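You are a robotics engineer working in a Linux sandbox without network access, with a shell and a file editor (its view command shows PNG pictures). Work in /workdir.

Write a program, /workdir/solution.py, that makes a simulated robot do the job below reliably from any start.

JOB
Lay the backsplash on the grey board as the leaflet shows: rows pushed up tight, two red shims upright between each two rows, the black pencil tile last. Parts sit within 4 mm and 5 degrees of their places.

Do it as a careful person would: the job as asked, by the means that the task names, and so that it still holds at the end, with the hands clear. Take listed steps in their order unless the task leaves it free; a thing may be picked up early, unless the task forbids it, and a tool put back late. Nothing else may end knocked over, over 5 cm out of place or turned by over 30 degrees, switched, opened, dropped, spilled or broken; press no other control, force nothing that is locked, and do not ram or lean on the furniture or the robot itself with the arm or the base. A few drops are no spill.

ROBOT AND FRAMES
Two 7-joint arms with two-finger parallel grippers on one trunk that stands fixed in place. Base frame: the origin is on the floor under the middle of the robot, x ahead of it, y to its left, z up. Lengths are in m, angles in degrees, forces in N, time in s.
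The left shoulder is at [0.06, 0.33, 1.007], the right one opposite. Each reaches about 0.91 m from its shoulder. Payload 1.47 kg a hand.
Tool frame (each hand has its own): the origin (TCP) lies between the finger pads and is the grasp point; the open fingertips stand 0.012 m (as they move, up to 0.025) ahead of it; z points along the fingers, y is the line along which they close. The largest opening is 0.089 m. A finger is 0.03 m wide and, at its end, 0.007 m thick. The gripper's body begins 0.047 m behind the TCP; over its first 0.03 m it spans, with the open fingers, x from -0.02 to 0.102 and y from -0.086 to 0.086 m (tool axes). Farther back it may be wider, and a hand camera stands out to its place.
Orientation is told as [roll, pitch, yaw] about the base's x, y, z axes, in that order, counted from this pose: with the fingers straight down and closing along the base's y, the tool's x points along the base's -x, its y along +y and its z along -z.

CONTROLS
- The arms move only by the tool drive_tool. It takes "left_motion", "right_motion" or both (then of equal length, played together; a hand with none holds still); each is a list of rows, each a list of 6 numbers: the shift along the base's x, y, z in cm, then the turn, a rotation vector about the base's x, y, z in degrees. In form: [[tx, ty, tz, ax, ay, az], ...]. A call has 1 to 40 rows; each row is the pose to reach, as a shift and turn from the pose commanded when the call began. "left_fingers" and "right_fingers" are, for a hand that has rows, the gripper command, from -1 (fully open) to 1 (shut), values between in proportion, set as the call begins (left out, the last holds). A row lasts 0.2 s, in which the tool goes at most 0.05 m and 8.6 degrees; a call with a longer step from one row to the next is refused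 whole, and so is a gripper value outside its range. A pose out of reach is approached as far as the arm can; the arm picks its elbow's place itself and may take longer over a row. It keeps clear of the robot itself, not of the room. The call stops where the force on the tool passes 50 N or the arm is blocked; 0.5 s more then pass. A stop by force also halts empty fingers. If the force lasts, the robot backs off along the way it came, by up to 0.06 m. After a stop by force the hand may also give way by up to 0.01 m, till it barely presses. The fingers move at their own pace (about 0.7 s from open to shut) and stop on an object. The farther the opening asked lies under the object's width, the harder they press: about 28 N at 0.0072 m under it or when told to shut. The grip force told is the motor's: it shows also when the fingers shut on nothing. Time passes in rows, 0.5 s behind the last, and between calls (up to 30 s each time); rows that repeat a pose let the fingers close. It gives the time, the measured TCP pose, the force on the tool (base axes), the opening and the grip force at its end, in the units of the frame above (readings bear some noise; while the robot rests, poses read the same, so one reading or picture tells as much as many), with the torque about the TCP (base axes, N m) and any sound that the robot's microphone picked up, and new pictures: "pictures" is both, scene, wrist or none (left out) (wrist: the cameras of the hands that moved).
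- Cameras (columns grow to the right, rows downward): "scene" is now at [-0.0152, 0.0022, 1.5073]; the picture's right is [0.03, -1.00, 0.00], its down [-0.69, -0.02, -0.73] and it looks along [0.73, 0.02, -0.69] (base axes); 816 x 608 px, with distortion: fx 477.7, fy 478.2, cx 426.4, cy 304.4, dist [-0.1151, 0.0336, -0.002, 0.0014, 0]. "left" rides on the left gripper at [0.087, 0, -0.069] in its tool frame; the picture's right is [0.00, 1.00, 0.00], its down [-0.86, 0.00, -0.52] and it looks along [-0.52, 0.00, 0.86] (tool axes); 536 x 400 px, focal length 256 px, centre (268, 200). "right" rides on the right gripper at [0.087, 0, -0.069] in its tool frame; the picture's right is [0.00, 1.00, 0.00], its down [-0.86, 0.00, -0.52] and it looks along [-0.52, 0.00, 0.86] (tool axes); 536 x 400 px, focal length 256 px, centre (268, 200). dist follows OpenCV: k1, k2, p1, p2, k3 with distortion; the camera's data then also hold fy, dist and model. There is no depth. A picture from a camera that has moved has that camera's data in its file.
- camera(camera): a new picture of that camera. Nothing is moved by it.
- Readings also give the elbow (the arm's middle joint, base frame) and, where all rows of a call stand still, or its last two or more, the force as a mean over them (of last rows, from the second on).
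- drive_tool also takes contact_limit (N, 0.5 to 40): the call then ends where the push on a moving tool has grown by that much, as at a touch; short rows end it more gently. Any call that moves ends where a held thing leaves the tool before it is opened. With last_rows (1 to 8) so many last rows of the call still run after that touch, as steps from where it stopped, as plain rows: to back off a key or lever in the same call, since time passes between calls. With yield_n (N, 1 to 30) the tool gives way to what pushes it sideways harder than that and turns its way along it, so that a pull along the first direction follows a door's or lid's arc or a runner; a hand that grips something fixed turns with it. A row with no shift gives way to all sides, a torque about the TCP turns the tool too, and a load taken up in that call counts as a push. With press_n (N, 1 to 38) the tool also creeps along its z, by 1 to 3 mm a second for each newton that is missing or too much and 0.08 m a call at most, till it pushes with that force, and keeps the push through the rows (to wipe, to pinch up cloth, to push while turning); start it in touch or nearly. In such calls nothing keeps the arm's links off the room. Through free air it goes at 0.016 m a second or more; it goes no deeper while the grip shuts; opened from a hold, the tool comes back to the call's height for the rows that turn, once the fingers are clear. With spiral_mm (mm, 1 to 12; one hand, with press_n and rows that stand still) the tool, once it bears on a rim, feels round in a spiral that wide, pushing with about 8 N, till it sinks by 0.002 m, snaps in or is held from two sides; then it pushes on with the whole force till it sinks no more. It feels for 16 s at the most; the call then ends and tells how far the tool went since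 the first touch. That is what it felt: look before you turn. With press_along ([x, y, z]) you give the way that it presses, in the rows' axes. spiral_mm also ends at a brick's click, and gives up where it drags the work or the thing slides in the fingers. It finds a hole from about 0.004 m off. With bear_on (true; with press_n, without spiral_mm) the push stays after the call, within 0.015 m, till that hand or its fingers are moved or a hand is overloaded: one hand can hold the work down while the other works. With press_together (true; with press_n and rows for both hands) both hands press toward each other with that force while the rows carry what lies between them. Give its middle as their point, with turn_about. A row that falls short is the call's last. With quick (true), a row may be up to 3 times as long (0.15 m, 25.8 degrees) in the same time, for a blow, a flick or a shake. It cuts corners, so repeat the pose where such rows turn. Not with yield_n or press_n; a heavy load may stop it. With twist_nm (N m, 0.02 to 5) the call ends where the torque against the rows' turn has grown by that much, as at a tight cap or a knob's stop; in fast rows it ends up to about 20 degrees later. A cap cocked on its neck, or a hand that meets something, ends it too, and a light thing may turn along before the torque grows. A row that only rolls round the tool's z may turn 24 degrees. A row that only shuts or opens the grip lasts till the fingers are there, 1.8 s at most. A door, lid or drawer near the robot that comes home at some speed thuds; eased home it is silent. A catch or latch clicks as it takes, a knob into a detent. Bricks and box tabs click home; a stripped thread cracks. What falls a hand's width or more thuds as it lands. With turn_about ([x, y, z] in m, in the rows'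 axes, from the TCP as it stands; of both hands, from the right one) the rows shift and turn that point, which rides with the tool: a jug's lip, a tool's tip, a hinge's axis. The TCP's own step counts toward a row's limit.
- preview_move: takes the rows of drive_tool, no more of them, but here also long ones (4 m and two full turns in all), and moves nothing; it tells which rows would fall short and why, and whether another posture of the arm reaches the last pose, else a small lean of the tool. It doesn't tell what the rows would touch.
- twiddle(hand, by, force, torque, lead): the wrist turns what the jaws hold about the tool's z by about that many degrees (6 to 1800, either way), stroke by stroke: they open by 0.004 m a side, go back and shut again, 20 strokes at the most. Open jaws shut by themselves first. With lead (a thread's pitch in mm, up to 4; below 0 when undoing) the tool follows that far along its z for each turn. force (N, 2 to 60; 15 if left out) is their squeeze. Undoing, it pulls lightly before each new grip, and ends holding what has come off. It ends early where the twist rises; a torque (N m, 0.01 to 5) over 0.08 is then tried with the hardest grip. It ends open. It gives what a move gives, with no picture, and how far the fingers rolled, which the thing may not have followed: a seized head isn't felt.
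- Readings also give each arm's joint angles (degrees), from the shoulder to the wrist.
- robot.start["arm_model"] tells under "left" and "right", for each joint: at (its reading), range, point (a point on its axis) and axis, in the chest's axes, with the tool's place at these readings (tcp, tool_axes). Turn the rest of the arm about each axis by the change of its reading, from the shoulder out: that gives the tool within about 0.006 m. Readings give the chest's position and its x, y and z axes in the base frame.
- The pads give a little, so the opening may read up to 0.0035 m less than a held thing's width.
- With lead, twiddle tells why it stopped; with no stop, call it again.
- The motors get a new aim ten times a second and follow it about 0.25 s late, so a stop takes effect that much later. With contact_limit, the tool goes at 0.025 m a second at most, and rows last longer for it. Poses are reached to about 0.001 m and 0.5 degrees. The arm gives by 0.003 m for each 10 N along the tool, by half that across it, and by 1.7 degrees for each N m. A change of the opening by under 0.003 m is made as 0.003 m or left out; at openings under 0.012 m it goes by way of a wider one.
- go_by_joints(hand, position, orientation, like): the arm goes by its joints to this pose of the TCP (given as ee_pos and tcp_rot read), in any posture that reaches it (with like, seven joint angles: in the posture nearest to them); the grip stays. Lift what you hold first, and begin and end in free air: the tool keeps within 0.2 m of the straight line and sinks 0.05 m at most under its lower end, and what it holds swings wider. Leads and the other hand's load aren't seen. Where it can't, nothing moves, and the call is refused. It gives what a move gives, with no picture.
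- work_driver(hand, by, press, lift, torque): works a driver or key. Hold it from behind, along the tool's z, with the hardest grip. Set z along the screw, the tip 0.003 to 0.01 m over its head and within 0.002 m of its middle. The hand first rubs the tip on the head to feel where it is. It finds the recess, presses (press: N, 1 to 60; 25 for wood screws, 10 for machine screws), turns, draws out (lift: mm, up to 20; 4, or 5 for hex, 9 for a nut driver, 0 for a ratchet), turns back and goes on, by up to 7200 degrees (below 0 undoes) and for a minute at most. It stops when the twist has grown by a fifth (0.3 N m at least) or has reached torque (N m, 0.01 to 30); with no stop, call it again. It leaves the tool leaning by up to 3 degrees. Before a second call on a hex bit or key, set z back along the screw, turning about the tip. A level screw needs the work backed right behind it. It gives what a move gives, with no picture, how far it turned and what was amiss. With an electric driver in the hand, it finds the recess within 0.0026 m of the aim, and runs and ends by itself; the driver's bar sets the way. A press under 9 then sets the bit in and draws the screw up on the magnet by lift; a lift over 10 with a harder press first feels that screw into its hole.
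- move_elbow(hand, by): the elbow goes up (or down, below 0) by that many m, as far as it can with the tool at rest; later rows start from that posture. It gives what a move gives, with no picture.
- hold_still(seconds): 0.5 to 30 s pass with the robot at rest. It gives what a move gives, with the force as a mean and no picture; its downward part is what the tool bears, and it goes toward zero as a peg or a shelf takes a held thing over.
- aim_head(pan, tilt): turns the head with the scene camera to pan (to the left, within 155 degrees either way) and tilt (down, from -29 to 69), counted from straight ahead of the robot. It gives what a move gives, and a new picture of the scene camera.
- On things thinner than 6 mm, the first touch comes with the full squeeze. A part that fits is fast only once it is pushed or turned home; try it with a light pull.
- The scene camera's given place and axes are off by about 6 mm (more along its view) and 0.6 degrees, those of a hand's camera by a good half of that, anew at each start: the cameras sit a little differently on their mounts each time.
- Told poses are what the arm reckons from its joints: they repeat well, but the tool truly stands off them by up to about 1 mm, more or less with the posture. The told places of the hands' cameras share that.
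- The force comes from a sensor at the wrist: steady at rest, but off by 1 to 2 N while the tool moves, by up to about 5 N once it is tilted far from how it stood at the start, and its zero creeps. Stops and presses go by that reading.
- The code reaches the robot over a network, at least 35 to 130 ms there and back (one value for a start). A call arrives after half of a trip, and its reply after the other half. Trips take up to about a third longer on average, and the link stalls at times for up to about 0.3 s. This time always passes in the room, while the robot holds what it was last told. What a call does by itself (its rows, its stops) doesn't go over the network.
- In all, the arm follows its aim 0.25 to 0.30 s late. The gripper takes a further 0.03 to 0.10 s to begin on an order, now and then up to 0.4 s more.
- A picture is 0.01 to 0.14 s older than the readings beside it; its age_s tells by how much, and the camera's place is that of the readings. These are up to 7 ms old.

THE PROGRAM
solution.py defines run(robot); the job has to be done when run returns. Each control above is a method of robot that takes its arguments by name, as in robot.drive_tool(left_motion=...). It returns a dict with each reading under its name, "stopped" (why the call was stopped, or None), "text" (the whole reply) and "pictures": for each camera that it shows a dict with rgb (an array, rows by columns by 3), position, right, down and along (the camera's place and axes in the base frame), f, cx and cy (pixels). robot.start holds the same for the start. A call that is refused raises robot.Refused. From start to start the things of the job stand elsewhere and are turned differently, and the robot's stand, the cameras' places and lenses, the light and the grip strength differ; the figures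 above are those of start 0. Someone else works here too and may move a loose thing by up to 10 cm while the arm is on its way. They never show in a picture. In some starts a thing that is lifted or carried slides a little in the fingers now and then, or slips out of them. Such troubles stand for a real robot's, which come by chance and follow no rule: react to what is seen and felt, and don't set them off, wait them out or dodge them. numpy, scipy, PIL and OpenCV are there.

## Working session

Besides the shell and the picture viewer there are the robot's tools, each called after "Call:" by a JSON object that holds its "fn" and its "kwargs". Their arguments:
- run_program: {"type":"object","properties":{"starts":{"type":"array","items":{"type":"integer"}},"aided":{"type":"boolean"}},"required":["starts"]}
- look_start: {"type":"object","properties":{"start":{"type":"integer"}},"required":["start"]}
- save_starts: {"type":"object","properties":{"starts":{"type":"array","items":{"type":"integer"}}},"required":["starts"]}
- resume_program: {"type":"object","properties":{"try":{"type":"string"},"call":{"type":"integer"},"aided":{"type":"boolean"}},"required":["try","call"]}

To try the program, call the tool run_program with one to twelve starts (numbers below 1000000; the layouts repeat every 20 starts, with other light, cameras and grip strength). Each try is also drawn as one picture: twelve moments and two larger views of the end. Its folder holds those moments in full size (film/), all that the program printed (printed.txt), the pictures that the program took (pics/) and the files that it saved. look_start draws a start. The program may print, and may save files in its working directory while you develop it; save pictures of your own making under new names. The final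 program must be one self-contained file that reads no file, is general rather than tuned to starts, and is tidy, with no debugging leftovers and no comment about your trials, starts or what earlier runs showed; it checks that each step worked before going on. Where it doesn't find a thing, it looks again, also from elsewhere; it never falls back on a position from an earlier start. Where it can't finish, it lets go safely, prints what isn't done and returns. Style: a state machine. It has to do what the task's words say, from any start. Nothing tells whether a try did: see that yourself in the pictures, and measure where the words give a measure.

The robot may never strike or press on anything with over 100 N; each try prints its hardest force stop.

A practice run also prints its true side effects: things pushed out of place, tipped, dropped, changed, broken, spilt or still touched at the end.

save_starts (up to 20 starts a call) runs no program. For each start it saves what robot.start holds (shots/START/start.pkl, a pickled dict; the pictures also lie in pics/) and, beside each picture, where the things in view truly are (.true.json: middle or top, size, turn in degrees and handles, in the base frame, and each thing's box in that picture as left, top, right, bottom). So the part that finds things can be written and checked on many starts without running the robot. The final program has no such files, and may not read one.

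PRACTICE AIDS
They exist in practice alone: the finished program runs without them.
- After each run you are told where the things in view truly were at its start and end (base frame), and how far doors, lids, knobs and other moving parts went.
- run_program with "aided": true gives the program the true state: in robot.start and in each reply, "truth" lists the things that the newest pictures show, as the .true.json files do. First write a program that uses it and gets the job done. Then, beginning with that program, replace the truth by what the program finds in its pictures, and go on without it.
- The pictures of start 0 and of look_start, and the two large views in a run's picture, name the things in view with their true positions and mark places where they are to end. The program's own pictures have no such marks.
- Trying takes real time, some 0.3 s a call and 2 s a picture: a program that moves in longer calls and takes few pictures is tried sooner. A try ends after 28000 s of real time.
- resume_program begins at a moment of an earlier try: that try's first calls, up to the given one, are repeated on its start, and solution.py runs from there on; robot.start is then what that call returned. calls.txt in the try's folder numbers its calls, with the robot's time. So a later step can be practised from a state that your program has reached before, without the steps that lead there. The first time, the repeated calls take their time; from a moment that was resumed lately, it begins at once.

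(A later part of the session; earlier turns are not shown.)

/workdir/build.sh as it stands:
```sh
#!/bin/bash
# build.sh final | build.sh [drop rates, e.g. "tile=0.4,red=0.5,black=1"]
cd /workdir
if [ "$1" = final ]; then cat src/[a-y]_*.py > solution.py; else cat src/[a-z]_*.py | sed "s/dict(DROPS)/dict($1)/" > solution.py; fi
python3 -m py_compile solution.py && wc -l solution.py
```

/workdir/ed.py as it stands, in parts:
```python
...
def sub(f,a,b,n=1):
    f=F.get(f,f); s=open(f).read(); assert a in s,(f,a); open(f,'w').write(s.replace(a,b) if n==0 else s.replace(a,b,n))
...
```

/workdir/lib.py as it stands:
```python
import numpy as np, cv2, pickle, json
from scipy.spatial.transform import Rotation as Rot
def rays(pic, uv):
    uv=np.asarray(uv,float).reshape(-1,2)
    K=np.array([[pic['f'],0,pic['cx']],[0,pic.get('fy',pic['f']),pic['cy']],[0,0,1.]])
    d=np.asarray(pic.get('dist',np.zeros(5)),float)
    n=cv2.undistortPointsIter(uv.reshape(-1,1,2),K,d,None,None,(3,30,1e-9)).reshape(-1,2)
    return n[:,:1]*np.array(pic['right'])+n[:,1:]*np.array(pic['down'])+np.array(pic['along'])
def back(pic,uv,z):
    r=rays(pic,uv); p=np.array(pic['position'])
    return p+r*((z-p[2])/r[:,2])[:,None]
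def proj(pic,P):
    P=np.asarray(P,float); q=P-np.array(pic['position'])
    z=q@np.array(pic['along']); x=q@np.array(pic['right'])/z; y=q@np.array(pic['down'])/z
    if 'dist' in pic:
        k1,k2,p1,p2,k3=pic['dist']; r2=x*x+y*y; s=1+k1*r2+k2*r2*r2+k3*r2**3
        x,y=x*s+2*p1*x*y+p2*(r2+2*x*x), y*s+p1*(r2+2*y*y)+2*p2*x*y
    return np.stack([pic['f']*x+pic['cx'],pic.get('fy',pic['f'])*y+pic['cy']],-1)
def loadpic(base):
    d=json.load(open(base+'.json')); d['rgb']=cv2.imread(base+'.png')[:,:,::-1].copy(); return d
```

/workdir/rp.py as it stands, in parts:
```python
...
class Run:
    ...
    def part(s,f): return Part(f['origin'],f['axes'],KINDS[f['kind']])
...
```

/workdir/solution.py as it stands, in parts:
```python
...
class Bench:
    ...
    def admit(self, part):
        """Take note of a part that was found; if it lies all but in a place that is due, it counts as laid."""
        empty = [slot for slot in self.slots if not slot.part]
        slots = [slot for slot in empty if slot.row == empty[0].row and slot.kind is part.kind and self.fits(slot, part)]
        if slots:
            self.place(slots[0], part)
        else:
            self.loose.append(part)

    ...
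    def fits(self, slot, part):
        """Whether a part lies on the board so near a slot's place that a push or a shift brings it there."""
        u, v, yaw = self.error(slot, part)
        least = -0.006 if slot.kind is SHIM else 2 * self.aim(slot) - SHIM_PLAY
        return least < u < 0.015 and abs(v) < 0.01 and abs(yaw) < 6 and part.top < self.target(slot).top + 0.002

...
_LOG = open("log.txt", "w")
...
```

```bash
cd /workdir && sed -n 371,730p src/e_job.py
```

```text
        """The pose in which the fingers stand at a shim's two edges and the camera sees its face."""
        heading = self.arm.handy(shim.yaw + 90)
        poses = [at_height(pose_at(shim.origin, heading, tilt), shim.top - SHIM.depth + hang(0.04, tilt))
                 for tilt in TILTS]
        return self.easiest(poses, [self.arm])[1]

    def approach(self):
        """Look at the chosen part from close by, for it may have been moved since it was last seen."""
        bench, arm, part = self.bench, self.plan.arm, self.part
        self.take(arm)
        if part.kind is SHIM:
            view = self.hover(self.facing(part), 0.056, look=True)
            seen = refine([view], part, UNTURNED, above=part.top - SHIM.depth)
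        else:
            view = self.hover(self.plan.pose, min(part.kind.size[1] + 0.03, WIDEST), look=True)
            seen = refine([view], part)
        if seen.match < min(0.75 * part.match, 0.7) or not seen.match:
            raise Setback(f"the {part.kind.name} is not where it was")
        bench.loose.remove(part)
        for index, other in enumerate(bench.loose):
            if other.kind in TILES and other.distance(seen.origin) < 0.1:
                near = refine([view], other, (0.003, 0.003, 0, 0, 0, 2), 0.004)
                bench.loose[index] = near if near.match > 0.85 else other
        bench.loose.append(seen)
        self.part, self.plan = seen, self.best_grip(seen, self.slot)
        if not self.plan or self.plan.arm is not arm:
            return State.CHOOSE
        return State.GRIP if self.plan.room >= LEAST_ROOM or part.kind is SHIM else State.FREE

    def free(self):
        """Draw a part that lies too close to its neighbours to where the fingers fit beside it."""
        bench, part, options = self.bench, self.part, []
        least = min(bench.clearance(part.footprint, part).min() - 0.001, 0.003)
        nearest = min(bench.board.inward(part.origin)[0], 0.0)
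        bench.loose.remove(part)
        for angle in np.arange(0, 360, 30):
            for length in np.arange(0.008, 0.065, 0.007):
                moved = replace(part, origin=part.origin + spin(part.yaw + angle)[:, 0] * length)
                if bench.clearance(moved.footprint).min() < least or bench.board.inward(moved.origin)[0] < nearest:
                    break
                room = max(room for _, room in self.grips(moved, self.slot))
                options.append((min(room, LEAST_ROOM + 0.005) - length / 20, room, moved))
        _, room, moved = max(options, key=lambda option: option[0], default=(0, 0, None))
        if room < LEAST_ROOM:
            bench.loose.append(part)
            return State.GRIP
        self.drag(part, moved.origin - part.origin)
        bench.loose.append(moved)
        self.part, self.plan = moved, self.best_grip(moved, self.slot)
        return State.APPROACH if self.plan else State.CHOOSE

    def drag(self, part, shift):
        """Press the fingertips lightly on a part's top and draw it along."""
        heading, opening, poses = wrap(part.yaw, 90), part.half[1] / 2, []
        for tilt in TILTS:
            pose = pose_at(np.zeros(3), heading, tilt)
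            corner = frame_of(pose).outward((-FINGER_WIDTH / 2 * (tilt > 0), 0, fingertip(opening)))
            poses.append(shifted(pose, part.outward(part.half * UP) - corner))
        arm, pose = self.easiest(poses, self.arms)
        self.take(arm)
        self.hover(pose, opening)
        arm.glide(raised(pose, 0.015))
        if not arm.feel(raised(pose, -0.008), step=0.0015):
            raise Setback(f"the {part.kind.name} was not felt")
        goal = shifted(arm.pose, shift * (1 + 0.001 / np.linalg.norm(shift)))
        arm.creep(arm.pose, goal, goal, step=0.0015, press_n=5, press_along=[0, 0, -1])
        arm.glide(raised(arm.pose, 0.015))

    def grip(self):
        plan, part = self.plan, self.part
        self.bench.failed_grips.append(plan.tips)
        self.close_on(part, plan.pose, part.kind.size[1] + max(plan.room, LEAST_ROOM) - FINGER_THICKNESS)
        self.bench.failed_grips.pop()
        return State.CARRY if self.slot else State.PARK

    def close_on(self, part, pose, opening):
        """Feel the open fingers down beside a part and shut them; beside a flat shim they go right to the floor."""
        arm, normal = self.arm, part.axes[:, 2]
        above = shifted(pose, normal * (part.kind.depth + 0.004))
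        arm.glide(at_height(above, arm.pose[2]), above, opening=opening)
        deepest, step = (shifted(pose, -0.005 * normal), 0.001) if part.kind is FLAT_SHIM else (pose, 0.0025)
        touched = arm.feel(deepest, deepest, step=step, limit=4.0)
        if touched and (arm.pose - pose)[:3] @ normal > 0.4 * part.kind.depth:
            raise Setback(f"the fingers met something beside the {part.kind.name}")
        arm.set_fingers(0.0)
        if not arm.holds(part.kind.size[1]):
            raise Setback(f"the fingers missed the {part.kind.name}")
        self.held = Part(arm.tool.inward(part.origin) * (1, 0, 1), arm.tool.axes.T @ part.axes, part.kind)
        self.bench.loose.remove(part)

    # -- laying it

    def pose_for(self, origin, pitch=0.0, heading=None):
        """The pose that brings the held part's middle to a point, pitched so far, and by default along the rows."""
        heading = self.bench.board.yaw - 90 * self.arm.sign if heading is None else heading
        tilt = np.degrees(np.arctan2(self.held.axes[0, 2], -self.held.axes[2, 2])) + pitch
        pose = pose_at(np.zeros(3), heading, tilt)
        return shifted(pose, origin - frame_of(pose).outward(self.held.origin))

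    def bring(self, *waypoints):
        """Lift the held part, carry it along some waypoints and make sure that it is still in the fingers."""
        arm = self.arm
        z = max(waypoints[-1][2], arm.pose[2] + 0.04)
        arm.glide(*(at_height(pose, z) for pose in (arm.pose, *waypoints)))
        if not arm.holds(self.held.kind.size[1]):
            raise Setback(f"the {self.held.kind.name} has left the fingers")

    def let_go(self):
        self.arm.set_fingers(0.026 if self.held.kind is SHIM else self.arm.opening + 0.0045)
        self.held = None

    def carry(self):
        """Carry the part round the laid rows to above its slot."""
        slot, board = self.slot, self.bench.board
        above = self.pose_for(self.bench.target(slot, slot.slack).origin + CARRY_HEIGHT * UP)
        (u, v, _), far = board.inward(self.arm.pose[:3]), board.inward(above[:3])[0]
        if slot.kind is PENCIL:
            v = np.sign(v) * max(abs(v), PENCIL.size[0] / 2 + BOARD.size[1] / 2 + BATTEN_WIDTH)
        corner = pose_at(board.outward((far, v, 0)), *above[3:])
        self.bring(*([corner] if slot.kind is PENCIL or slot.row and far > u + 0.03 else []), above)
        return State.SET_DOWN

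    def set_down(self):
        """Lower the part between its neighbours until it rests on the board, and let go of it."""
        slot = self.slot
        target = self.bench.target(slot, slot.slack)
        pose = self.thread_pencil(target.origin) if slot.kind is PENCIL else self.enter(target.origin)
        if not self.arm.feel(raised(pose, 0.002), raised(pose, -0.008)):
            raise Setback(f"the {slot.kind.name} did not come to rest")
        self.let_go()
        self.bench.place(slot, target)
        return State.INSPECT

    def enter(self, origin):
        """Bring a tile or a shim to just above the board, shifting it a little wherever it meets a neighbour.

        A touch lower than the battens' tops is the board itself, met early by a part that has slid in the fingers.
        """
        arm, slot, axes = self.arm, self.slot, self.bench.board.axes
        low, high = self.bench.lane(slot)
        entry, pose = (self.pose_for(origin + axes[:, 1] * (np.clip(slot.v, low + margin, high - margin) - slot.v))
                       for margin in np.minimum((0.004, 0.0008), (high - low) / 2))
        arm.glide(at_height(entry, arm.pose[2]))
        for nudge in SHIM_NUDGES if slot.kind is SHIM else TILE_NUDGES:
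            start = raised(shifted(entry, axes[:, :2] @ nudge), 0.003)
            arm.glide(at_height(arm.pose, start[2] + 0.016), raised(start, 0.016))
            if arm.feel(start, step=0.0015):
                if arm.pose[2] > entry[2] + BATTEN_HEIGHT - 0.0015:
                    continue
                start = at_height(start, arm.pose[2] + 0.0015)
                arm.creep(start)
            if not np.allclose(entry, pose) and arm.feel(start + pose - entry):
                return raised(arm.pose + (entry - pose) * 0.3, -0.003)
            return raised(start + pose - entry, -0.003)
        raise Setback(f"the {slot.kind.name} does not go into its place")

    def thread_pencil(self, origin):
        """The pencil tile just fits: dip one end, feel for the board and the batten with it, then level the tile."""
        arm, way, lever = self.arm, self.bench.board.axes[:, 1] * -self.arm.sign, PENCIL.size[0] / 2
        dip, sag = 5.0, 0.0

        def dipped(pitch, shift, height):
            rise = np.sin(np.radians(pitch)) * lever
            return self.pose_for(origin + way * shift + (rise + height) * UP, sag - pitch)

        for start in (-0.012, -0.035):
            arm.glide(at_height(arm.pose, dipped(dip, start, 0.025)[2]), dipped(dip, start, 0.025))
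            if not arm.feel(dipped(dip, start, -0.02), step=0.0015):
                raise Setback("the pencil tile did not find the board")
            height = arm.pose[2] - dipped(dip, start, 0.0)[2]
            arm.creep(dipped(dip, start, height + 0.003))
            if arm.feel(dipped(dip, start + 0.035, height + 0.003), limit=2.5):
                shift = (arm.pose - dipped(dip, 0.0, 0.0))[:3] @ way - 0.0006
                sag = np.degrees(height / lever)
                arm.creep(dipped(dip + sag, shift, 0.003))
                arm.feel(dipped(0, shift, 0.003), step=0.001)
                return dipped(0, shift, 0.0)
        raise Setback("the pencil tile did not find the batten")

    def inspect(self):
        """Rise from the part and see where it has come to lie."""
        arm, slot = self.arm, self.slot
        view = arm.glide(raised(arm.pose, 0.012), raised(arm.pose, 0.045 if slot.kind is SHIM else 0.06), look=True)
        if slot.kind is SHIM:
            views = [view, self.hover(self.facing(slot.part), 0.056, look=True)]
            seen = fit_standing(views, slot.part, self.bench.board.origin[2] + 0.014)
        else:
            seen = refine([view], slot.part)
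        if seen.match < 0.55:
            slot.fill(None)
            raise Setback(f"the {slot} is not where it was put")
        slot.part = seen
        return State.CHOOSE

    def shift(self):
        """Draw a laid tile to its place."""
        bench, slot = self.bench, self.slot
        shift = -bench.board.axes[:, :2] @ bench.residue(slot)[:2]
        self.drag(slot.part, shift)
        bench.place(slot, replace(slot.part, origin=slot.part.origin + shift))
        return State.INSPECT

    def centre(self):
        """Bring a standing shim to its place along the joint by closing the fingers loosely on its edges."""
        bench, slot = self.bench, self.slot
        shim, goal = bench.target(slot, 0, bench.error(slot)[1]), bench.target(slot)
        self.take(min(self.arms, key=lambda arm: np.linalg.norm(arm.shoulder - shim.origin)))
        arm, start = self.arm, self.facing(shim)
        self.hover(start, 0.04)
        if arm.feel(start, step=0.003):
            raise Setback(f"the fingers met the {slot}")
        arm.set_fingers(SHIM.size[0] + 0.001)
        arm.feel(*[shifted(start, goal.origin - shim.origin)] * 2, limit=12.0)
        arm.set_fingers(0.04)
        bench.place(slot, goal)
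        return State.INSPECT

    # -- pushing a row up tight

    def pusher(self, slot):
        """The arm, its pose at the touch with the part in its place, and the opening for the push."""
        board, poses = self.bench.board, []
        opening = min(slot.kind.size[0] - 0.024, 0.07)
        for tilt in TILTS:
            sine, cosine = np.sin(np.radians(tilt)), np.cos(np.radians(tilt))
            lead = 0.0145 * cosine + (0.0055 / cosine - fingertip(opening)) * sine
            u = slot.u + slot.kind.size[1] / 2 + lead + slot.slack + 0.005
            poses.append(pose_at(board.outward((u, slot.v, 0.003 + hang(opening, tilt))), board.yaw, tilt))
        arm, start = self.easiest(poses, self.arms)
        return arm, shifted(start, -board.axes[:, 0] * (slot.slack + 0.005)), opening

    def push(self):
        """Push a part toward the near batten with the edges of both fingers, which also squares it."""
        bench, slot = self.bench, self.slot
        way, aim, (u, v, yaw) = bench.board.axes[:, 0], bench.aim(slot), bench.error(slot)
        arm, pose, opening = self.pusher(slot)
        self.take(arm)
        start = shifted(pose, way * (max(u, 0) + 0.005 + 0.0007 * abs(yaw)))
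        self.hover(start, opening)
        arm.glide(raised(start, 0.018))
        if arm.feel(start, step=0.003, limit=4.0):
            raise Setback(f"the fingers met something behind the {slot}")
        if slot.backed and not aim:
            arm.feel(*[shifted(pose, -0.004 * way)] * 2, step=0.0007, limit=5.0 + 4 * slot.corrections)
        else:
            arm.feel(*[shifted(pose, aim * way)] * 3, step=0.0007, limit=4.0 + 4 * slot.corrections)
        slot.fill(bench.target(slot, max((arm.tool.origin - pose[:3]) @ way, 0), v), aim)
        back = shifted(arm.pose, 0.004 * way)
        arm.glide(back, raised(back, CARRY_HEIGHT))
        return State.CHOOSE

    def check(self):
        """Measure all that is laid, in two pictures from above."""
        bench, board = self.bench, self.bench.board
        poses = [pose_at(board.outward((u, 0.0, 0.13)), board.yaw, tilt) for u, tilt in ((0.14, 20), (0.01, 15))]
        self.take(self.arm if self.strain(self.arm, *poses) < 3 else self.easiest(poses[:1], self.arms)[0])
        views = [self.arm.glide(pose, opening=0.0, look=True) for pose in poses]
        for slot in bench.slots:
            if slot.part:
                if slot.kind is SHIM:
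                    seen = fit_standing(views, bench.target(slot, 0, bench.error(slot)[1]), board.origin[2] + 0.013)
                else:
                    seen = refine(views, slot.part, reach=0.008 if self.disturbed else 0.004)
                slot.part, slot.checked = seen if seen.match > 0.45 else None, True
        self.disturbed = False
        return State.CHOOSE

    # -- putting right a part that has strayed

    def park(self):
        """Put the held part down on a free spot of the table; a shim that is on its side or head is let topple."""
        arm, kind, bench = self.arm, self.held.kind, self.bench
        flat, toppling = kind is FLAT_SHIM, kind not in (*TILES, SHIM, FLAT_SHIM)
        heading = bench.board.yaw + 90 * arm.sign * np.sign(self.held.axes[0, 0]) * flat
        self.slot = None
        for spot in bench.free_spots(kind, bench.board.yaw + 90 * arm.sign * flat, arm.sign,
                                     (0.28, 0.41) if flat else (0.22, 0.55)):
            pose = self.pose_for(spot.origin, 30.0 * toppling, heading)
            if self.strain(arm, pose, *(self.stand_up_poses(spot) if flat else ())) < np.inf:
                break
        else:
            raise Setback(f"there is no free spot for the {kind.name}")
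        self.bring(raised(pose, CARRY_HEIGHT + BOARD.size[2]))
        arm.glide(raised(pose, 0.025))
        if not arm.feel(raised(pose, -0.015), step=0.0015):
            raise Setback(f"the {kind.name} did not come to rest")
        self.let_go()
        arm.glide(raised(arm.pose, 0.04))
        if not toppling:
            bench.loose.append(spot)
        self.part = spot if flat else None
        return State.STAND_UP if flat else State.CHOOSE

    @staticmethod
    def stand_up_poses(shim):
        """The pose in which the fingers' corners take a flat shim by its bridge, and that which has it on its legs."""
        corner, lever = (FINGER_WIDTH / 2, 0, fingertip(FLAT_SHIM.size[1])), shim.half[0] - 0.0035
        for tilt, point in ((-25, (-lever, 0, -0.0015)), (65, (-0.0015, 0, lever + shim.half[0] - shim.half[2]))):
            pose = pose_at(np.zeros(3), wrap(shim.yaw + 180, 360), tilt)
            yield shifted(pose, shim.outward(point) - frame_of(pose).outward(corner))

    def stand_up(self):
        """Take a flat shim by its edges, turn it by a right angle and stand it on the table."""
        arm, shim, opening = self.arm, self.part, FLAT_SHIM.size[1] + 0.012
        lying, standing = self.stand_up_poses(shim)
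        self.hover(lying, opening)
        self.close_on(shim, lying, opening)
        self.bring(raised(standing, 0.035))
        arm.glide(raised(standing, 0.012))
        if not arm.feel(raised(standing, -0.012), step=0.0007, limit=2.5):
            raise Setback("the shim did not come to stand")
        arm.set_fingers(0.045)
        self.held = None
        arm.glide(raised(standing, 0.08), pose_at(standing[:3] + 0.08 * UP, standing[3]))
        self.bench.loose.append(Part(shim.origin, spin(shim.yaw + 90), SHIM).resting_on(self.bench.table))
        return State.CHOOSE

    # -- trouble and the end

    def recover(self):
        """Put down what the hand still holds and draw back; the part in work has to be found anew."""
        arm, bench = self.arm, self.bench
        if self.held and arm.holds(self.held.kind.size[1]):
            if self.slot:
                return State.PARK
            arm.feel(at_height(arm.pose, bench.table), step=0.003)
        self.held = None
        if arm:
            if arm.reading("gripper_force") > 5:
                arm.set_fingers(arm.opening + 0.005)
            arm.glide(at_height(arm.pose, max(arm.pose[2], 0.85)))
        if self.head_mount is None:
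            return State.FIND_BOARD if self.setbacks < len(HEAD_POSES) else State.FINISH
        bench.loose = [part for part in bench.loose if part is not self.part]
        self.disturbed = any(slot.part for slot in bench.slots)
        return State.CHOOSE

    def finish(self):
        """Tell what isn't done, going by the last measurements, and take the hands away."""
        faults = ["the board is empty"]
        if self.bench:
            faults = [f"the {slot} is missing" for slot in self.bench.slots if not slot.part]
            faults += [f"the {slot} is off its place" for slot in self.bench.slots
                       if slot.part and not self.bench.in_place(slot, TOLERANCE)]
        print("Not done: " + "; ".join(faults) + "." if faults else "The backsplash is laid.")
        for arm in self.arms:
            arm.rest()
        return State.DONE


def run(robot):
    Job(robot).run()
```

```bash
cd /workdir && cat ed.py rp.py sb.sh lg.sh t_chk.py; ls runs; nproc
```

```text
F={'A':'src/a_model.py','B':'src/b_vision.py','C':'src/c_arm.py','D':'src/d_bench.py','J':'src/e_job.py','Z':'src/z_dev.py'}
def sub(f,a,b,n=1):
    f=F.get(f,f); s=open(f).read(); assert a in s,(f,a); open(f,'w').write(s.replace(a,b) if n==0 else s.replace(a,b,n))
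def between(f,a,b,new):
    f=F.get(f,f); s=open(f).read(); i=s.index(a); j=s.index(b,i) if b else len(s); open(f,'w').write(s[:i]+new+s[j:])
"""replay helpers: R=Run('runs/008_start2'); R.view(n); R.fits"""
import glob,pickle,json,sys,time
exec(''.join(open(f).read() for f in sorted(glob.glob('/workdir/src/[a-y]_*.py'))))
from lib import loadpic
from mont import mont
np.set_printoptions(precision=4,suppress=True,linewidth=190)
KINDS={k.name:k for k in TILES+(SHIM,)}
class Run:
    def __init__(s,d):
        if not d.startswith('runs'): a,_,b=d.partition('.'); d=glob.glob(f'/workdir/runs/{int(a):03d}_'+('start'+b if b else '*'))[0]
        s.d=d; s.rec=pickle.load(open(d+'/rec.pkl','rb')); s.fits=s.rec['fits']; s.board=Frame(*s.rec['board'])
        files=[f[:-5] for f in sorted(glob.glob(d+'/pics/*.json'),key=lambda f:int(f.split('/')[-1].split('_')[0])) if 'true' not in f and '/000_' not in f]
        pos=[np.array(json.load(open(f+'.json'))['position']) for f in files]; s.file={}; k=0
        for n,v in s.rec['views'].items():
            j=k
            while j<len(files) and np.linalg.norm(pos[j]-v['pos'])>2e-4: j+=1
            if j<len(files): s.file[n]=files[j]; k=j+1
    def view(s,n):
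        v=s.rec['views'][n]; return View(loadpic(s.file[n]),v['mount'],v['grey'],v['hidden'])
    def img(s,n):
        im=cv2.imread(s.file[n]+'.png'); cv2.putText(im,str(n),(5,20),0,0.7,(0,255,255),2); return im
    def part(s,f): return Part(f['origin'],f['axes'],KINDS[f['kind']])
    def pp(s,p): return '%s %s %s m%.2f'%(p.kind.name,(s.board.inward(p.origin)*1000).round(1),Rotation.from_matrix(s.board.axes.T@p.axes).as_euler('xyz',degrees=True).round(1),p.match)
def draw(v,parts,s=2,above=-9,mask=False):
    im=v.picture['rgb'][...,::-1].copy()
    if mask: im[v.clear<1]=im[v.clear<1]//2+np.array([60,0,60],np.uint8)
    im=cv2.resize(im,None,fx=s,fy=s,interpolation=cv2.INTER_CUBIC)
    for p in parts:
        for q in v.project(p.outward(outline(v,p,above)[0])): cv2.circle(im,tuple((q*s+(s-1)/2).round().astype(int).tolist()),1,(0,255,255),-1)
    return im
if __name__=='__main__':
    R=Run(sys.argv[1]); ns=[int(a) for a in sys.argv[2:]]
    mont([R.img(n) for n in ns],'/workdir/v/a.png',min(3,len(ns)))
#!/bin/bash
# sb.sh RUN START CALL BEFORE AFTER
sed -E 's/ j\[[^]]*\]//; s/ +/ /g; s/contact_limit/cl/; s/stopped in row ([0-9]+) \([a-z ]*\)/@\1/; s/ t[0-9.]+ drive//' /workdir/runs/$(printf %03d $1)_start$2/log.txt | grep -v "^CHOOSE\| loose \| check " | cut -c1-150 | grep -m1 -B$4 -A$5 -- "#$3 "
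#!/bin/bash
# lg.sh RUN START PATTERN NLINES
sed -E 's/ j\[[^]]*\]//' /workdir/runs/$(printf %03d $1)_start$2/log.txt | cut -c1-${5:-170} | grep -m1 -A$4 -- "$3"
import re,sys,glob,numpy as np
rows=[]
for f in sum([glob.glob(f'runs/{int(r):03d}_*/log.txt') for r in sys.argv[1:]],[]):
    st=None
    for l in open(f):
        if l[0].isupper(): st=l.split()[0]
        m=re.match(r'  (check|laid) (.*) uvh \[(.*?)\] rpy \[(.*?)\] m([\d.]+) err \[(.*?)\]',l)
        if m: rows.append((st,m[2],np.array(m[4].split(),float),float(m[5]),np.array(m[6].split(),float)))
np.set_printoptions(precision=1,suppress=True,linewidth=170)
for st in ('INSPECT','PUSH','CHECK'):
    for k in sorted({r[1] for r in rows}):
        s=[r for r in rows if r[0]==st and r[1]==k]
        if s:
            e=np.array([r[4] for r in s]); t=np.array([r[2][:2] for r in s])
            print(st,'%-16s'%k,len(s),'match min %.2f'%min(r[3] for r in s),'err min',e.min(0),'max',e.max(0),'sd',e.std(0),*(('lean',t.min(0),t.max(0)) if k=='shim' else ()))
002_start9
003_start2
004_start2
005_start2
006_start2
007_start2
008_start2
009_start2
010_start0
011_start0
011_start19
011_start7
012_start21
012_start23
012_start24
012_start25
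012_start26
012_start27
012_start28
012_start29
2
```

```bash
cd /workdir && ./build.sh "tile=0.4,red=0.5,black=1"
```

```text
1673 solution.py
```

Call:
{"fn": "run_program", "kwargs": {"starts": [7,10,11,12,13,14], "aided": true}}

```text
start 7: the program crashed; ended at 0 s after 0 calls; force stops 0; side effects: none; picture: runs/013_start7/film.png
truly, at the start (base frame, m): white tile middle [0.434, 0.222, 0.745], turned -4.0 degrees; green tile middle [0.446, -0.262, 0.745], turned 24.0 degrees; blue half tile middle [0.554, -0.255, 0.745], turned 29.0 degrees; green half tile middle [0.553, 0.393, 0.745], turned 16.0 degrees; white tile middle [0.593, 0.314, 0.745], turned 0.0 degrees; white tile middle [0.441, 0.394, 0.745], turned -2.0 degrees; tile shim middle [0.715, 0.362, 0.764], turned -90.0 degrees; tile shim middle [0.715, -0.218, 0.764], turned -90.0 degrees; blue tile middle [0.618, -0.402, 0.745], turned 20.0 degrees; white tile middle [0.465, 0.322, 0.745], turned 0.0 degrees; green half tile middle [0.632, -0.263, 0.745], turned -7.0 degrees; tile shim middle [0.715, 0.3, 0.764], turned -90.0 degrees; tile shim middle [0.715, -0.28, 0.764], turned -90.0 degrees; white half tile middle [0.654, 0.385, 0.745], turned -14.0 degrees; blue tile middle [0.461, -0.367, 0.745], turned 7.0 degrees; white tile middle [0.594, 0.218, 0.745], turned -25.0 degrees
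truly, at the end (base frame, m): white tile middle [0.434, 0.222, 0.745], turned -4.0 degrees; green tile middle [0.446, -0.262, 0.745], turned 24.0 degrees; blue half tile middle [0.554, -0.255, 0.745], turned 29.0 degrees; green half tile middle [0.553, 0.393, 0.745], turned 16.0 degrees; white tile middle [0.593, 0.314, 0.745], turned 0.0 degrees; white tile middle [0.441, 0.394, 0.745], turned -2.0 degrees; tile shim middle [0.715, 0.362, 0.764], turned -90.0 degrees; tile shim middle [0.715, -0.218, 0.764], turned -90.0 degrees; blue tile middle [0.618, -0.402, 0.745], turned 20.0 degrees; white tile middle [0.465, 0.322, 0.745], turned 0.0 degrees; green half tile middle [0.632, -0.263, 0.745], turned -7.0 degrees; tile shim middle [0.715, 0.3, 0.764], turned -90.0 degrees; tile shim middle [0.715, -0.28, 0.764], turned -90.0 degrees; white half tile middle [0.654, 0.385, 0.745], turned -14.0 degrees; blue tile middle [0.461, -0.367, 0.745], turned 7.0 degrees; white tile middle [0.594, 0.218, 0.745], turned -25.0 degrees
Traceback (most recent call last):
  File "solution.py", line 1667, in run
    j.run()
    ~~~~~^^
  File "solution.py", line 890, in run
    state = getattr(self, state.name.lower())()
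  File "solution.py", line 1613, in g
    _p("%s [%s]" % (name.upper(), self.slot))
    ~~^^^^^^^^^^^^^^^^^^^^^^^^^^^^^^^^^^^^^^^
  File "solution.py", line 1561, in _p
    print(*a, file=_LOG); _LOG.flush()
    ~~~~~^^^^^^^^^^^^^^^
TypeError: run.<locals>.<lambda>() got an unexpected keyword argument 'file'

During handling of the above exception, another exception occurred:

Traceback (most recent call last):
  File "solution.py", line 1669, in run
    _p(_tb.format_exc()); print(_tb.format_exc())
    ~~^^^^^^^^^^^^^^^^^^
  File "solution.py", line 1561, in _p
    print(*a, file=_LOG); _LOG.flush()
    ~~~~~^^^^^^^^^^^^^^^
TypeError: run.<locals>.<lambda>() got an unexpected keyword argument 'file'

start 10: the program crashed; ended at 0 s after 0 calls; force stops 0; side effects: none; picture: runs/013_start10/film.png
truly, at the start (base frame, m): white tile middle [0.437, 0.275, 0.745], turned 12.0 degrees; green tile middle [0.42, -0.245, 0.745], turned 0.0 degrees; blue half tile middle [0.549, -0.244, 0.745], turned 2.0 degrees; green half tile middle [0.549, 0.456, 0.745], turned -12.0 degrees; white tile middle [0.579, 0.363, 0.745], turned 13.0 degrees; white tile middle [0.423, 0.448, 0.745], turned 7.0 degrees; tile shim middle [0.715, 0.412, 0.764], turned -90.0 degrees; tile shim middle [0.715, -0.168, 0.764], turned -90.0 degrees; blue tile middle [0.591, -0.312, 0.745], turned -1.0 degrees; white tile middle [0.449, 0.353, 0.745], turned -3.0 degrees; green half tile middle [0.644, -0.234, 0.745], turned -6.0 degrees; tile shim middle [0.715, 0.35, 0.764], turned -90.0 degrees; tile shim middle [0.715, -0.23, 0.764], turned -90.0 degrees; white half tile middle [0.645, 0.486, 0.745], turned -13.0 degrees; blue tile middle [0.431, -0.36, 0.745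], turned 13.0 degrees; white tile middle [0.596, 0.255, 0.745], turned -12.0 degrees
truly, at the end (base frame, m): white tile middle [0.437, 0.275, 0.745], turned 12.0 degrees; green tile middle [0.42, -0.245, 0.745], turned 0.0 degrees; blue half tile middle [0.549, -0.244, 0.745], turned 2.0 degrees; green half tile middle [0.549, 0.456, 0.745], turned -12.0 degrees; white tile middle [0.579, 0.363, 0.745], turned 13.0 degrees; white tile middle [0.423, 0.448, 0.745], turned 7.0 degrees; tile shim middle [0.715, 0.412, 0.764], turned -90.0 degrees; tile shim middle [0.715, -0.168, 0.764], turned -90.0 degrees; blue tile middle [0.591, -0.312, 0.745], turned -1.0 degrees; white tile middle [0.449, 0.353, 0.745], turned -3.0 degrees; green half tile middle [0.644, -0.234, 0.745], turned -6.0 degrees; tile shim middle [0.715, 0.35, 0.764], turned -90.0 degrees; tile shim middle [0.715, -0.23, 0.764], turned -90.0 degrees; white half tile middle [0.645, 0.486, 0.745], turned -13.0 degrees; blue tile middle [0.431, -0.36, 0.745], turned 13.0 degrees; white tile middle [0.596, 0.255, 0.745], turned -12.0 degrees
Traceback (most recent call last):
  File "solution.py", line 1667, in run
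    j.run()
    ~~~~~^^
  File "solution.py", line 890, in run
    state = getattr(self, state.name.lower())()
  File "solution.py", line 1613, in g
    _p("%s [%s]" % (name.upper(), self.slot))
    ~~^^^^^^^^^^^^^^^^^^^^^^^^^^^^^^^^^^^^^^^
  File "solution.py", line 1561, in _p
    print(*a, file=_LOG); _LOG.flush()
    ~~~~~^^^^^^^^^^^^^^^
TypeError: run.<locals>.<lambda>() got an unexpected keyword argument 'file'

During handling of the above exception, another exception occurred:

Traceback (most recent call last):
  File "solution.py", line 1669, in run
    _p(_tb.format_exc()); print(_tb.format_exc())
    ~~^^^^^^^^^^^^^^^^^^
  File "solution.py", line 1561, in _p
    print(*a, file=_LOG); _LOG.flush()
    ~~~~~^^^^^^^^^^^^^^^
TypeError: run.<locals>.<lambda>() got an unexpected keyword argument 'file'

start 11: the program crashed; ended at 0 s after 0 calls; force stops 0; side effects: none; picture: runs/013_start11/film.png
truly, at the start (base frame, m): white tile middle [0.445, 0.315, 0.745], turned 3.0 degrees; green tile middle [0.443, -0.15, 0.745], turned -24.0 degrees; blue half tile middle [0.561, -0.214, 0.745], turned 3.0 degrees; green half tile middle [0.556, 0.507, 0.745], turned -8.0 degrees; white tile middle [0.589, 0.399, 0.745], turned 1.0 degrees; white tile middle [0.456, 0.53, 0.745], turned -7.0 degrees; tile shim middle [0.715, 0.462, 0.764], turned -90.0 degrees; tile shim middle [0.715, -0.118, 0.764], turned -90.0 degrees; blue tile middle [0.591, -0.3, 0.745], turned 0.0 degrees; white tile middle [0.458, 0.419, 0.745], turned 19.0 degrees; green half tile middle [0.574, -0.138, 0.745], turned 30.0 degrees; tile shim middle [0.715, 0.4, 0.764], turned -90.0 degrees; tile shim middle [0.715, -0.18, 0.764], turned -90.0 degrees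; white half tile middle [0.646, 0.494, 0.745], turned 20.0 degrees; blue tile middle [0.437, -0.295, 0.745], turned 13.0 degrees; white tile middle [0.608, 0.315, 0.745], turned 20.0 degrees
truly, at the end (base frame, m): white tile middle [0.445, 0.315, 0.745], turned 3.0 degrees; green tile middle [0.443, -0.15, 0.745], turned -24.0 degrees; blue half tile middle [0.561, -0.214, 0.745], turned 3.0 degrees; green half tile middle [0.556, 0.507, 0.745], turned -8.0 degrees; white tile middle [0.589, 0.399, 0.745], turned 1.0 degrees; white tile middle [0.456, 0.53, 0.745], turned -7.0 degrees; tile shim middle [0.715, 0.462, 0.764], turned -90.0 degrees; tile shim middle [0.715, -0.118, 0.764], turned -90.0 degrees; blue tile middle [0.591, -0.3, 0.745], turned 0.0 degrees; white tile middle [0.458, 0.419, 0.745], turned 19.0 degrees; green half tile middle [0.574, -0.138, 0.745], turned 30.0 degrees; tile shim middle [0.715, 0.4, 0.764], turned -90.0 degrees; tile shim middle [0.715, -0.18, 0.764], turned -90.0 degrees; white half tile middle [0.646, 0.494, 0.745], turned 20.0 degrees; blue tile middle [0.437, -0.295, 0.745], turned 13.0 degrees; white tile middle [0.608, 0.315, 0.745], turned 20.0 degrees
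Traceback (most recent call last):
  File "solution.py", line 1667, in run
    j.run()
    ~~~~~^^
  File "solution.py", line 890, in run
    state = getattr(self, state.name.lower())()
  File "solution.py", line 1613, in g
    _p("%s [%s]" % (name.upper(), self.slot))
    ~~^^^^^^^^^^^^^^^^^^^^^^^^^^^^^^^^^^^^^^^
  File "solution.py", line 1561, in _p
    print(*a, file=_LOG); _LOG.flush()
    ~~~~~^^^^^^^^^^^^^^^
TypeError: run.<locals>.<lambda>() got an unexpected keyword argument 'file'

During handling of the above exception, another exception occurred:

Traceback (most recent call last):
  File "solution.py", line 1669, in run
    _p(_tb.format_exc()); print(_tb.format_exc())
    ~~^^^^^^^^^^^^^^^^^^
  File "solution.py", line 1561, in _p
    print(*a, file=_LOG); _LOG.flush()
    ~~~~~^^^^^^^^^^^^^^^
TypeError: run.<locals>.<lambda>() got an unexpected keyword argument 'file'

start 12: the program crashed; ended at 0 s after 0 calls; force stops 0; side effects: none; picture: runs/013_start12/film.png
truly, at the start (base frame, m): white tile middle [0.442, 0.287, 0.745], turned 1.0 degrees; green tile middle [0.434, -0.22, 0.745], turned -6.0 degrees; blue half tile middle [0.563, -0.232, 0.745], turned -144.0 degrees; green half tile middle [0.563, 0.429, 0.745], turned -30.0 degrees; white tile middle [0.596, 0.353, 0.745], turned -2.0 degrees; white tile middle [0.458, 0.476, 0.745], turned -2.0 degrees; tile shim middle [0.715, -0.168, 0.764], turned -90.0 degrees; blue tile middle [0.589, -0.35, 0.745], turned 9.0 degrees; white tile middle [0.455, 0.393, 0.745], turned 8.0 degrees; green half tile middle [0.651, -0.255, 0.745], turned -3.0 degrees; tile shim middle [0.715, 0.35, 0.764], turned -90.0 degrees; tile shim middle [0.715, -0.23, 0.764], turned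 -90.0 degrees; white half tile middle [0.656, 0.48, 0.745], turned 0.0 degrees; blue tile middle [0.433, -0.324, 0.745], turned -38.0 degrees; white tile middle [0.566, 0.265, 0.745], turned -7.0 degrees; tile shim middle [0.715, 0.288, 0.764], turned -90.0 degrees
truly, at the end (base frame, m): white tile middle [0.442, 0.287, 0.745], turned 1.0 degrees; green tile middle [0.434, -0.22, 0.745], turned -6.0 degrees; blue half tile middle [0.563, -0.232, 0.745], turned -144.0 degrees; green half tile middle [0.563, 0.429, 0.745], turned -30.0 degrees; white tile middle [0.596, 0.353, 0.745], turned -2.0 degrees; white tile middle [0.458, 0.476, 0.745], turned -2.0 degrees; tile shim middle [0.715, -0.168, 0.764], turned -90.0 degrees; blue tile middle [0.589, -0.35, 0.745], turned 9.0 degrees; white tile middle [0.455, 0.393, 0.745], turned 8.0 degrees; green half tile middle [0.651, -0.255, 0.745], turned -3.0 degrees; tile shim middle [0.715, 0.35, 0.764], turned -90.0 degrees; tile shim middle [0.715, -0.23, 0.764], turned -90.0 degrees; white half tile middle [0.656, 0.48, 0.745], turned 0.0 degrees; blue tile middle [0.433, -0.324, 0.745], turned -38.0 degrees; white tile middle [0.566, 0.265, 0.745], turned -7.0 degrees; tile shim middle [0.715, 0.288, 0.764], turned -90.0 degrees
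Traceback (most recent call last):
  File "solution.py", line 1667, in run
    j.run()
    ~~~~~^^
  File "solution.py", line 890, in run
    state = getattr(self, state.name.lower())()
  File "solution.py", line 1613, in g
    _p("%s [%s]" % (name.upper(), self.slot))
    ~~^^^^^^^^^^^^^^^^^^^^^^^^^^^^^^^^^^^^^^^
  File "solution.py", line 1561, in _p
    print(*a, file=_LOG); _LOG.flush()
    ~~~~~^^^^^^^^^^^^^^^
TypeError: run.<locals>.<lambda>() got an unexpected keyword argument 'file'

During handling of the above exception, another exception occurred:

Traceback (most recent call last):
  File "solution.py", line 1669, in run
    _p(_tb.format_exc()); print(_tb.format_exc())
    ~~^^^^^^^^^^^^^^^^^^
  File "solution.py", line 1561, in _p
    print(*a, file=_LOG); _LOG.flush()
    ~~~~~^^^^^^^^^^^^^^^
TypeError: run.<locals>.<lambda>() got an unexpected keyword argument 'file'

start 13: the program crashed; ended at 0 s after 0 calls; force stops 0; side effects: none; picture: runs/013_start13/film.png
truly, at the start (base frame, m): white tile middle [0.433, 0.223, 0.745], turned -5.0 degrees; green tile middle [0.42, -0.291, 0.745], turned 1.0 degrees; blue half tile middle [0.525, -0.291, 0.745], turned 0.0 degrees; green half tile middle [0.564, 0.417, 0.745], turned -1.0 degrees; white tile middle [0.588, 0.31, 0.745], turned -2.0 degrees; white tile middle [0.441, 0.426, 0.745], turned 8.0 degrees; tile shim middle [0.715, 0.362, 0.764], turned -90.0 degrees; tile shim middle [0.715, -0.218, 0.764], turned -90.0 degrees; blue tile middle [0.602, -0.374, 0.745], turned 2.0 degrees; white tile middle [0.431, 0.322, 0.745], turned -33.0 degrees; green half tile middle [0.644, -0.297, 0.745], turned -4.0 degrees; tile shim middle [0.715, 0.3, 0.764], turned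 -90.0 degrees; tile shim middle [0.715, -0.28, 0.764], turned -90.0 degrees; white half tile middle [0.654, 0.419, 0.745], turned 26.0 degrees; blue tile middle [0.475, -0.378, 0.745], turned -27.0 degrees; white tile middle [0.57, 0.215, 0.745], turned -5.0 degrees
truly, at the end (base frame, m): white tile middle [0.433, 0.223, 0.745], turned -5.0 degrees; green tile middle [0.42, -0.291, 0.745], turned 1.0 degrees; blue half tile middle [0.525, -0.291, 0.745], turned 0.0 degrees; green half tile middle [0.564, 0.417, 0.745], turned -1.0 degrees; white tile middle [0.588, 0.31, 0.745], turned -2.0 degrees; white tile middle [0.441, 0.426, 0.745], turned 8.0 degrees; tile shim middle [0.715, 0.362, 0.764], turned -90.0 degrees; tile shim middle [0.715, -0.218, 0.764], turned -90.0 degrees; blue tile middle [0.602, -0.374, 0.745], turned 2.0 degrees; white tile middle [0.431, 0.322, 0.745], turned -33.0 degrees; green half tile middle [0.644, -0.297, 0.745], turned -4.0 degrees; tile shim middle [0.715, 0.3, 0.764], turned -90.0 degrees; tile shim middle [0.715, -0.28, 0.764], turned -90.0 degrees; white half tile middle [0.654, 0.419, 0.745], turned 26.0 degrees; blue tile middle [0.475, -0.378, 0.745], turned -27.0 degrees; white tile middle [0.57, 0.215, 0.745], turned -5.0 degrees
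Traceback (most recent call last):
  File "solution.py", line 1667, in run
    j.run()
    ~~~~~^^
  File "solution.py", line 890, in run
    state = getattr(self, state.name.lower())()
  File "solution.py", line 1613, in g
    _p("%s [%s]" % (name.upper(), self.slot))
    ~~^^^^^^^^^^^^^^^^^^^^^^^^^^^^^^^^^^^^^^^
  File "solution.py", line 1561, in _p
    print(*a, file=_LOG); _LOG.flush()
    ~~~~~^^^^^^^^^^^^^^^
TypeError: run.<locals>.<lambda>() got an unexpected keyword argument 'file'

During handling of the above exception, another exception occurred:

Traceback (most recent call last):
  File "solution.py", line 1669, in run
    _p(_tb.format_exc()); print(_tb.format_exc())
    ~~^^^^^^^^^^^^^^^^^^
  File "solution.py", line 1561, in _p
    print(*a, file=_LOG); _LOG.flush()
    ~~~~~^^^^^^^^^^^^^^^
TypeError: run.<locals>.<lambda>() got an unexpected keyword argument 'file'

start 14: the program crashed; ended at 0 s after 0 calls; force stops 0; side effects: none; picture: runs/013_start14/film.png
truly, at the start (base frame, m): white tile middle [0.41, 0.115, 0.745], turned 4.0 degrees; green tile middle [0.38, -0.354, 0.745], turned 36.0 degrees; blue half tile middle [0.495, -0.41, 0.745], turned -5.0 degrees; green half tile middle [0.51, 0.29, 0.745], turned -2.0 degrees; white tile middle [0.533, 0.222, 0.745], turned -2.0 degrees; white tile middle [0.389, 0.311, 0.745], turned 0.0 degrees; tile shim middle [0.665, 0.262, 0.764], turned -90.0 degrees; tile shim middle [0.665, -0.318, 0.764], turned -90.0 degrees; blue tile middle [0.545, -0.497, 0.745], turned 23.0 degrees; white tile middle [0.387, 0.19, 0.745], turned -3.0 degrees; green half tile middle [0.588, -0.349, 0.745], turned 4.0 degrees; tile shim middle [0.665, 0.2, 0.764], turned -90.0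 degrees; tile shim middle [0.665, -0.38, 0.764], turned -90.0 degrees; white half tile middle [0.583, 0.338, 0.745], turned -12.0 degrees; blue tile middle [0.394, -0.475, 0.745], turned -25.0 degrees; white tile middle [0.543, 0.112, 0.745], turned -8.0 degrees
truly, at the end (base frame, m): white tile middle [0.41, 0.115, 0.745], turned 4.0 degrees; green tile middle [0.38, -0.354, 0.745], turned 36.0 degrees; blue half tile middle [0.495, -0.41, 0.745], turned -5.0 degrees; green half tile middle [0.51, 0.29, 0.745], turned -2.0 degrees; white tile middle [0.533, 0.222, 0.745], turned -2.0 degrees; white tile middle [0.389, 0.311, 0.745], turned 0.0 degrees; tile shim middle [0.665, 0.262, 0.764], turned -90.0 degrees; tile shim middle [0.665, -0.318, 0.764], turned -90.0 degrees; blue tile middle [0.545, -0.497, 0.745], turned 23.0 degrees; white tile middle [0.387, 0.19, 0.745], turned -3.0 degrees; green half tile middle [0.588, -0.349, 0.745], turned 4.0 degrees; tile shim middle [0.665, 0.2, 0.764], turned -90.0 degrees; tile shim middle [0.665, -0.38, 0.764], turned -90.0 degrees; white half tile middle [0.583, 0.338, 0.745], turned -12.0 degrees; blue tile middle [0.394, -0.475, 0.745], turned -25.0 degrees; white tile middle [0.543, 0.112, 0.745], turned -8.0 degrees
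Traceback (most recent call last):
  File "solution.py", line 1667, in run
    j.run()
    ~~~~~^^
  File "solution.py", line 890, in run
    state = getattr(self, state.name.lower())()
  File "solution.py", line 1613, in g
    _p("%s [%s]" % (name.upper(), self.slot))
    ~~^^^^^^^^^^^^^^^^^^^^^^^^^^^^^^^^^^^^^^^
  File "solution.py", line 1561, in _p
    print(*a, file=_LOG); _LOG.flush()
    ~~~~~^^^^^^^^^^^^^^^
TypeError: run.<locals>.<lambda>() got an unexpected keyword argument 'file'

During handling of the above exception, another exception occurred:

Traceback (most recent call last):
  File "solution.py", line 1669, in run
    _p(_tb.format_exc()); print(_tb.format_exc())
    ~~^^^^^^^^^^^^^^^^^^
  File "solution.py", line 1561, in _p
    print(*a, file=_LOG); _LOG.flush()
    ~~~~~^^^^^^^^^^^^^^^
TypeError: run.<locals>.<lambda>() got an unexpected keyword argument 'file'
```

```bash
cd /workdir && python3 - <<'E'
from ed import *
sub('Z','    print(*a, file=_LOG); _LOG.flush()','    _LOG.write(" ".join(map(str, a)) + "\\n"); _LOG.flush()')
sub('D','''        empty = [slot for slot in self.slots if not slot.part]
        slots = [slot for slot in empty if slot.row == empty[0].row and slot.kind is part.kind and self.fits(slot, part)]
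''','''        row = min(slot.row for slot in self.slots if not slot.part)
        slots = [slot for slot in self.rows[row] if not slot.part and slot.kind is part.kind and self.fits(slot, part)]
''')
E
./build.sh "tile=0.4,red=0.5,black=1"; python3 -m pyflakes solution.py 2>&1 | head
```

```text
1673 solution.py
python3.13: No module named pyflakes
```

Call:
{"fn": "run_program", "kwargs": {"starts": [7], "aided": true}}

```text
start 7: the program ran to its end; ended at 1387 s after 529 calls; force stops 0; side effects: none; picture: runs/014_start7/film.png
truly, at the start (base frame, m): white tile middle [0.434, 0.222, 0.745], turned -4.0 degrees; green tile middle [0.446, -0.262, 0.745], turned 24.0 degrees; blue half tile middle [0.554, -0.255, 0.745], turned 29.0 degrees; green half tile middle [0.553, 0.393, 0.745], turned 16.0 degrees; white tile middle [0.593, 0.314, 0.745], turned 0.0 degrees; white tile middle [0.441, 0.394, 0.745], turned -2.0 degrees; tile shim middle [0.715, 0.362, 0.764], turned -90.0 degrees; tile shim middle [0.715, -0.218, 0.764], turned -90.0 degrees; blue tile middle [0.618, -0.402, 0.745], turned 20.0 degrees; white tile middle [0.465, 0.322, 0.745], turned 0.0 degrees; green half tile middle [0.632, -0.263, 0.745], turned -7.0 degrees; tile shim middle [0.715, 0.3, 0.764], turned -90.0 degrees; tile shim middle [0.715, -0.28, 0.764], turned -90.0 degrees; white half tile middle [0.654, 0.385, 0.745], turned -14.0 degrees; blue tile middle [0.461, -0.367, 0.745], turned 7.0 degrees; white tile middle [0.594, 0.218, 0.745], turned -25.0 degrees
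truly, at the end (base frame, m): white tile middle [0.445, 0.09, 0.756], turned -90.0 degrees; green tile middle [0.446, -0.018, 0.756], turned 90.0 degrees; blue half tile middle [0.445, -0.101, 0.756], turned 90.0 degrees; green half tile middle [0.499, 0.12, 0.756], turned -90.0 degrees; white tile middle [0.499, 0.037, 0.756], turned -90.0 degrees; white tile middle [0.553, -0.02, 0.756], turned -90.0 degrees; tile shim middle [0.526, 0.12, 0.771], turned -90.0 degrees; tile shim middle [0.715, -0.218, 0.764], turned -90.0 degrees; blue tile middle [0.615, 0.036, 0.756], turned 90.0 degrees; white tile middle [0.611, -0.073, 0.756], turned -90.0 degrees; green half tile middle [0.554, -0.101, 0.756], turned 90.0 degrees; tile shim middle [0.526, -0.102, 0.771], turned -90.0 degrees; tile shim middle [0.472, 0.119, 0.771], turned -90.0 degrees; white half tile middle [0.611, 0.119, 0.756], turned -90.0 degrees; blue tile middle [0.554, 0.093, 0.756], turned 90.0 degrees; white tile middle [0.499, -0.073, 0.756], turned -90.0 degrees
No shim is in sight and in reach.
Not done: the shim of row 4 at +110 mm is missing; the shim of row 4 at -110 mm is missing; the pencil tile of row 5 at +0 mm is missing; the blue tile of row 4 at +28 mm is off its place.
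calls 529 t 1386.6 setbacks 8
```

```bash
cd /workdir; tail -1 runs/014_start7/log.txt | tr '|' '\n'; grep -n "examined\|SETBACK\|cpu" runs/014_start7/log.txt | cut -c1-260
```

```text
EVENTS 21:grip:the fingers met something beside the blue half tile 
 33:carry:TEST drop of blue half tile 
 128:carry:TEST drop of white tile 
 165:carry:TEST drop of shim 
 172:FREE 
 180:PARK 
 190:STAND_UP 
 198:carry:TEST drop of shim 
 213:PARK 
 224:STAND_UP 
 289:SHIFT 
 333:carry:TEST drop of shim 
 348:PARK 
 358:STAND_UP 
 366:SHIFT 
 374:grip:the fingers missed the shim 
 392:PARK 
 403:STAND_UP 
 479:carry:TEST drop of blue tile 
 495:PARK 
 502:SHIFT
42:  cpu 1.8
51:  SETBACK the fingers met something beside the blue half tile
63:  examined [ 124. -328.    2.] -> ('blue half tile uvh [ 131.2 -331.5   -6. ] rpy [ 0.   0.  27.4] m1.00', (0.05, 0.05, 0.01)) | TRUE blue half tile [ 129.5 -331.5   -6.2] y27 t0
76:  SETBACK TEST drop of blue half tile
88:  examined [ 122. -318.    2.] -> ('blue half tile uvh [ 129.1 -322.    -6. ] rpy [ 0.   0.  30.1] m1.00', (0.05, 0.05, 0.01)) | TRUE blue half tile [ 127.5 -321.5   -6.2] y30 t0
249:  SETBACK TEST drop of white tile
260:  examined [ 80. 246.   2.] -> ('white tile uvh [ 87.  250.3  -6. ] rpy [  0.    0.  -89.5] m1.00', (0.105, 0.05, 0.01)) | TRUE white tile [ 85.2 249.6  -6.2] y-89 t0
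322:  SETBACK TEST drop of shim
333:  examined [ 206. -214.    0.] -> ('shim uvh [ 214.2 -217.9   -8.8] rpy [  0.    0.  -73.4] m0.92', (0.04, 0.026, 0.0044)) | TRUE tile shim [ 212.6 -217.6   -9.2] y-163 t90
384:  SETBACK TEST drop of shim
395:  examined [ 73. -46.   0.] -> ('shim uvh [ 66.  -47.4  12.2] rpy [  0.    0.  -63.3] m0.91', (0.04, 0.026, 0.0044)) | TRUE tile shim [ 64.9 -47.4  11.8] y-153 t90; white tile [ 80.8 -82.4   4.8] y-90 t0
631:  SETBACK TEST drop of shim
642:  examined [240. 259.   0.] -> ('shim uvh [246.6 262.7  -8.8] rpy [   0.     0.  -179.7] m0.93', (0.04, 0.026, 0.0044)) | TRUE tile shim [244.3 262.4  -9.2] y-90 t90
725:  SETBACK the fingers missed the shim
738:  examined [153. 296.   0.] -> ('shim uvh [161.5 299.6  -8.8] rpy [  0.    0.  -89.8] m0.92', (0.04, 0.026, 0.0044)) | TRUE tile shim [160.3 298.5  -9.2] y-180 t90
936:  SETBACK TEST drop of blue tile
951:  examined [202.  18.   2.] -> ('blue tile uvh [193.5  17.   11.3] rpy [ -1.   -6.1 -82. ] m1.00', (0.105, 0.05, 0.01)) | TRUE blue tile [191.9  16.4   9.8] y98 t6
```

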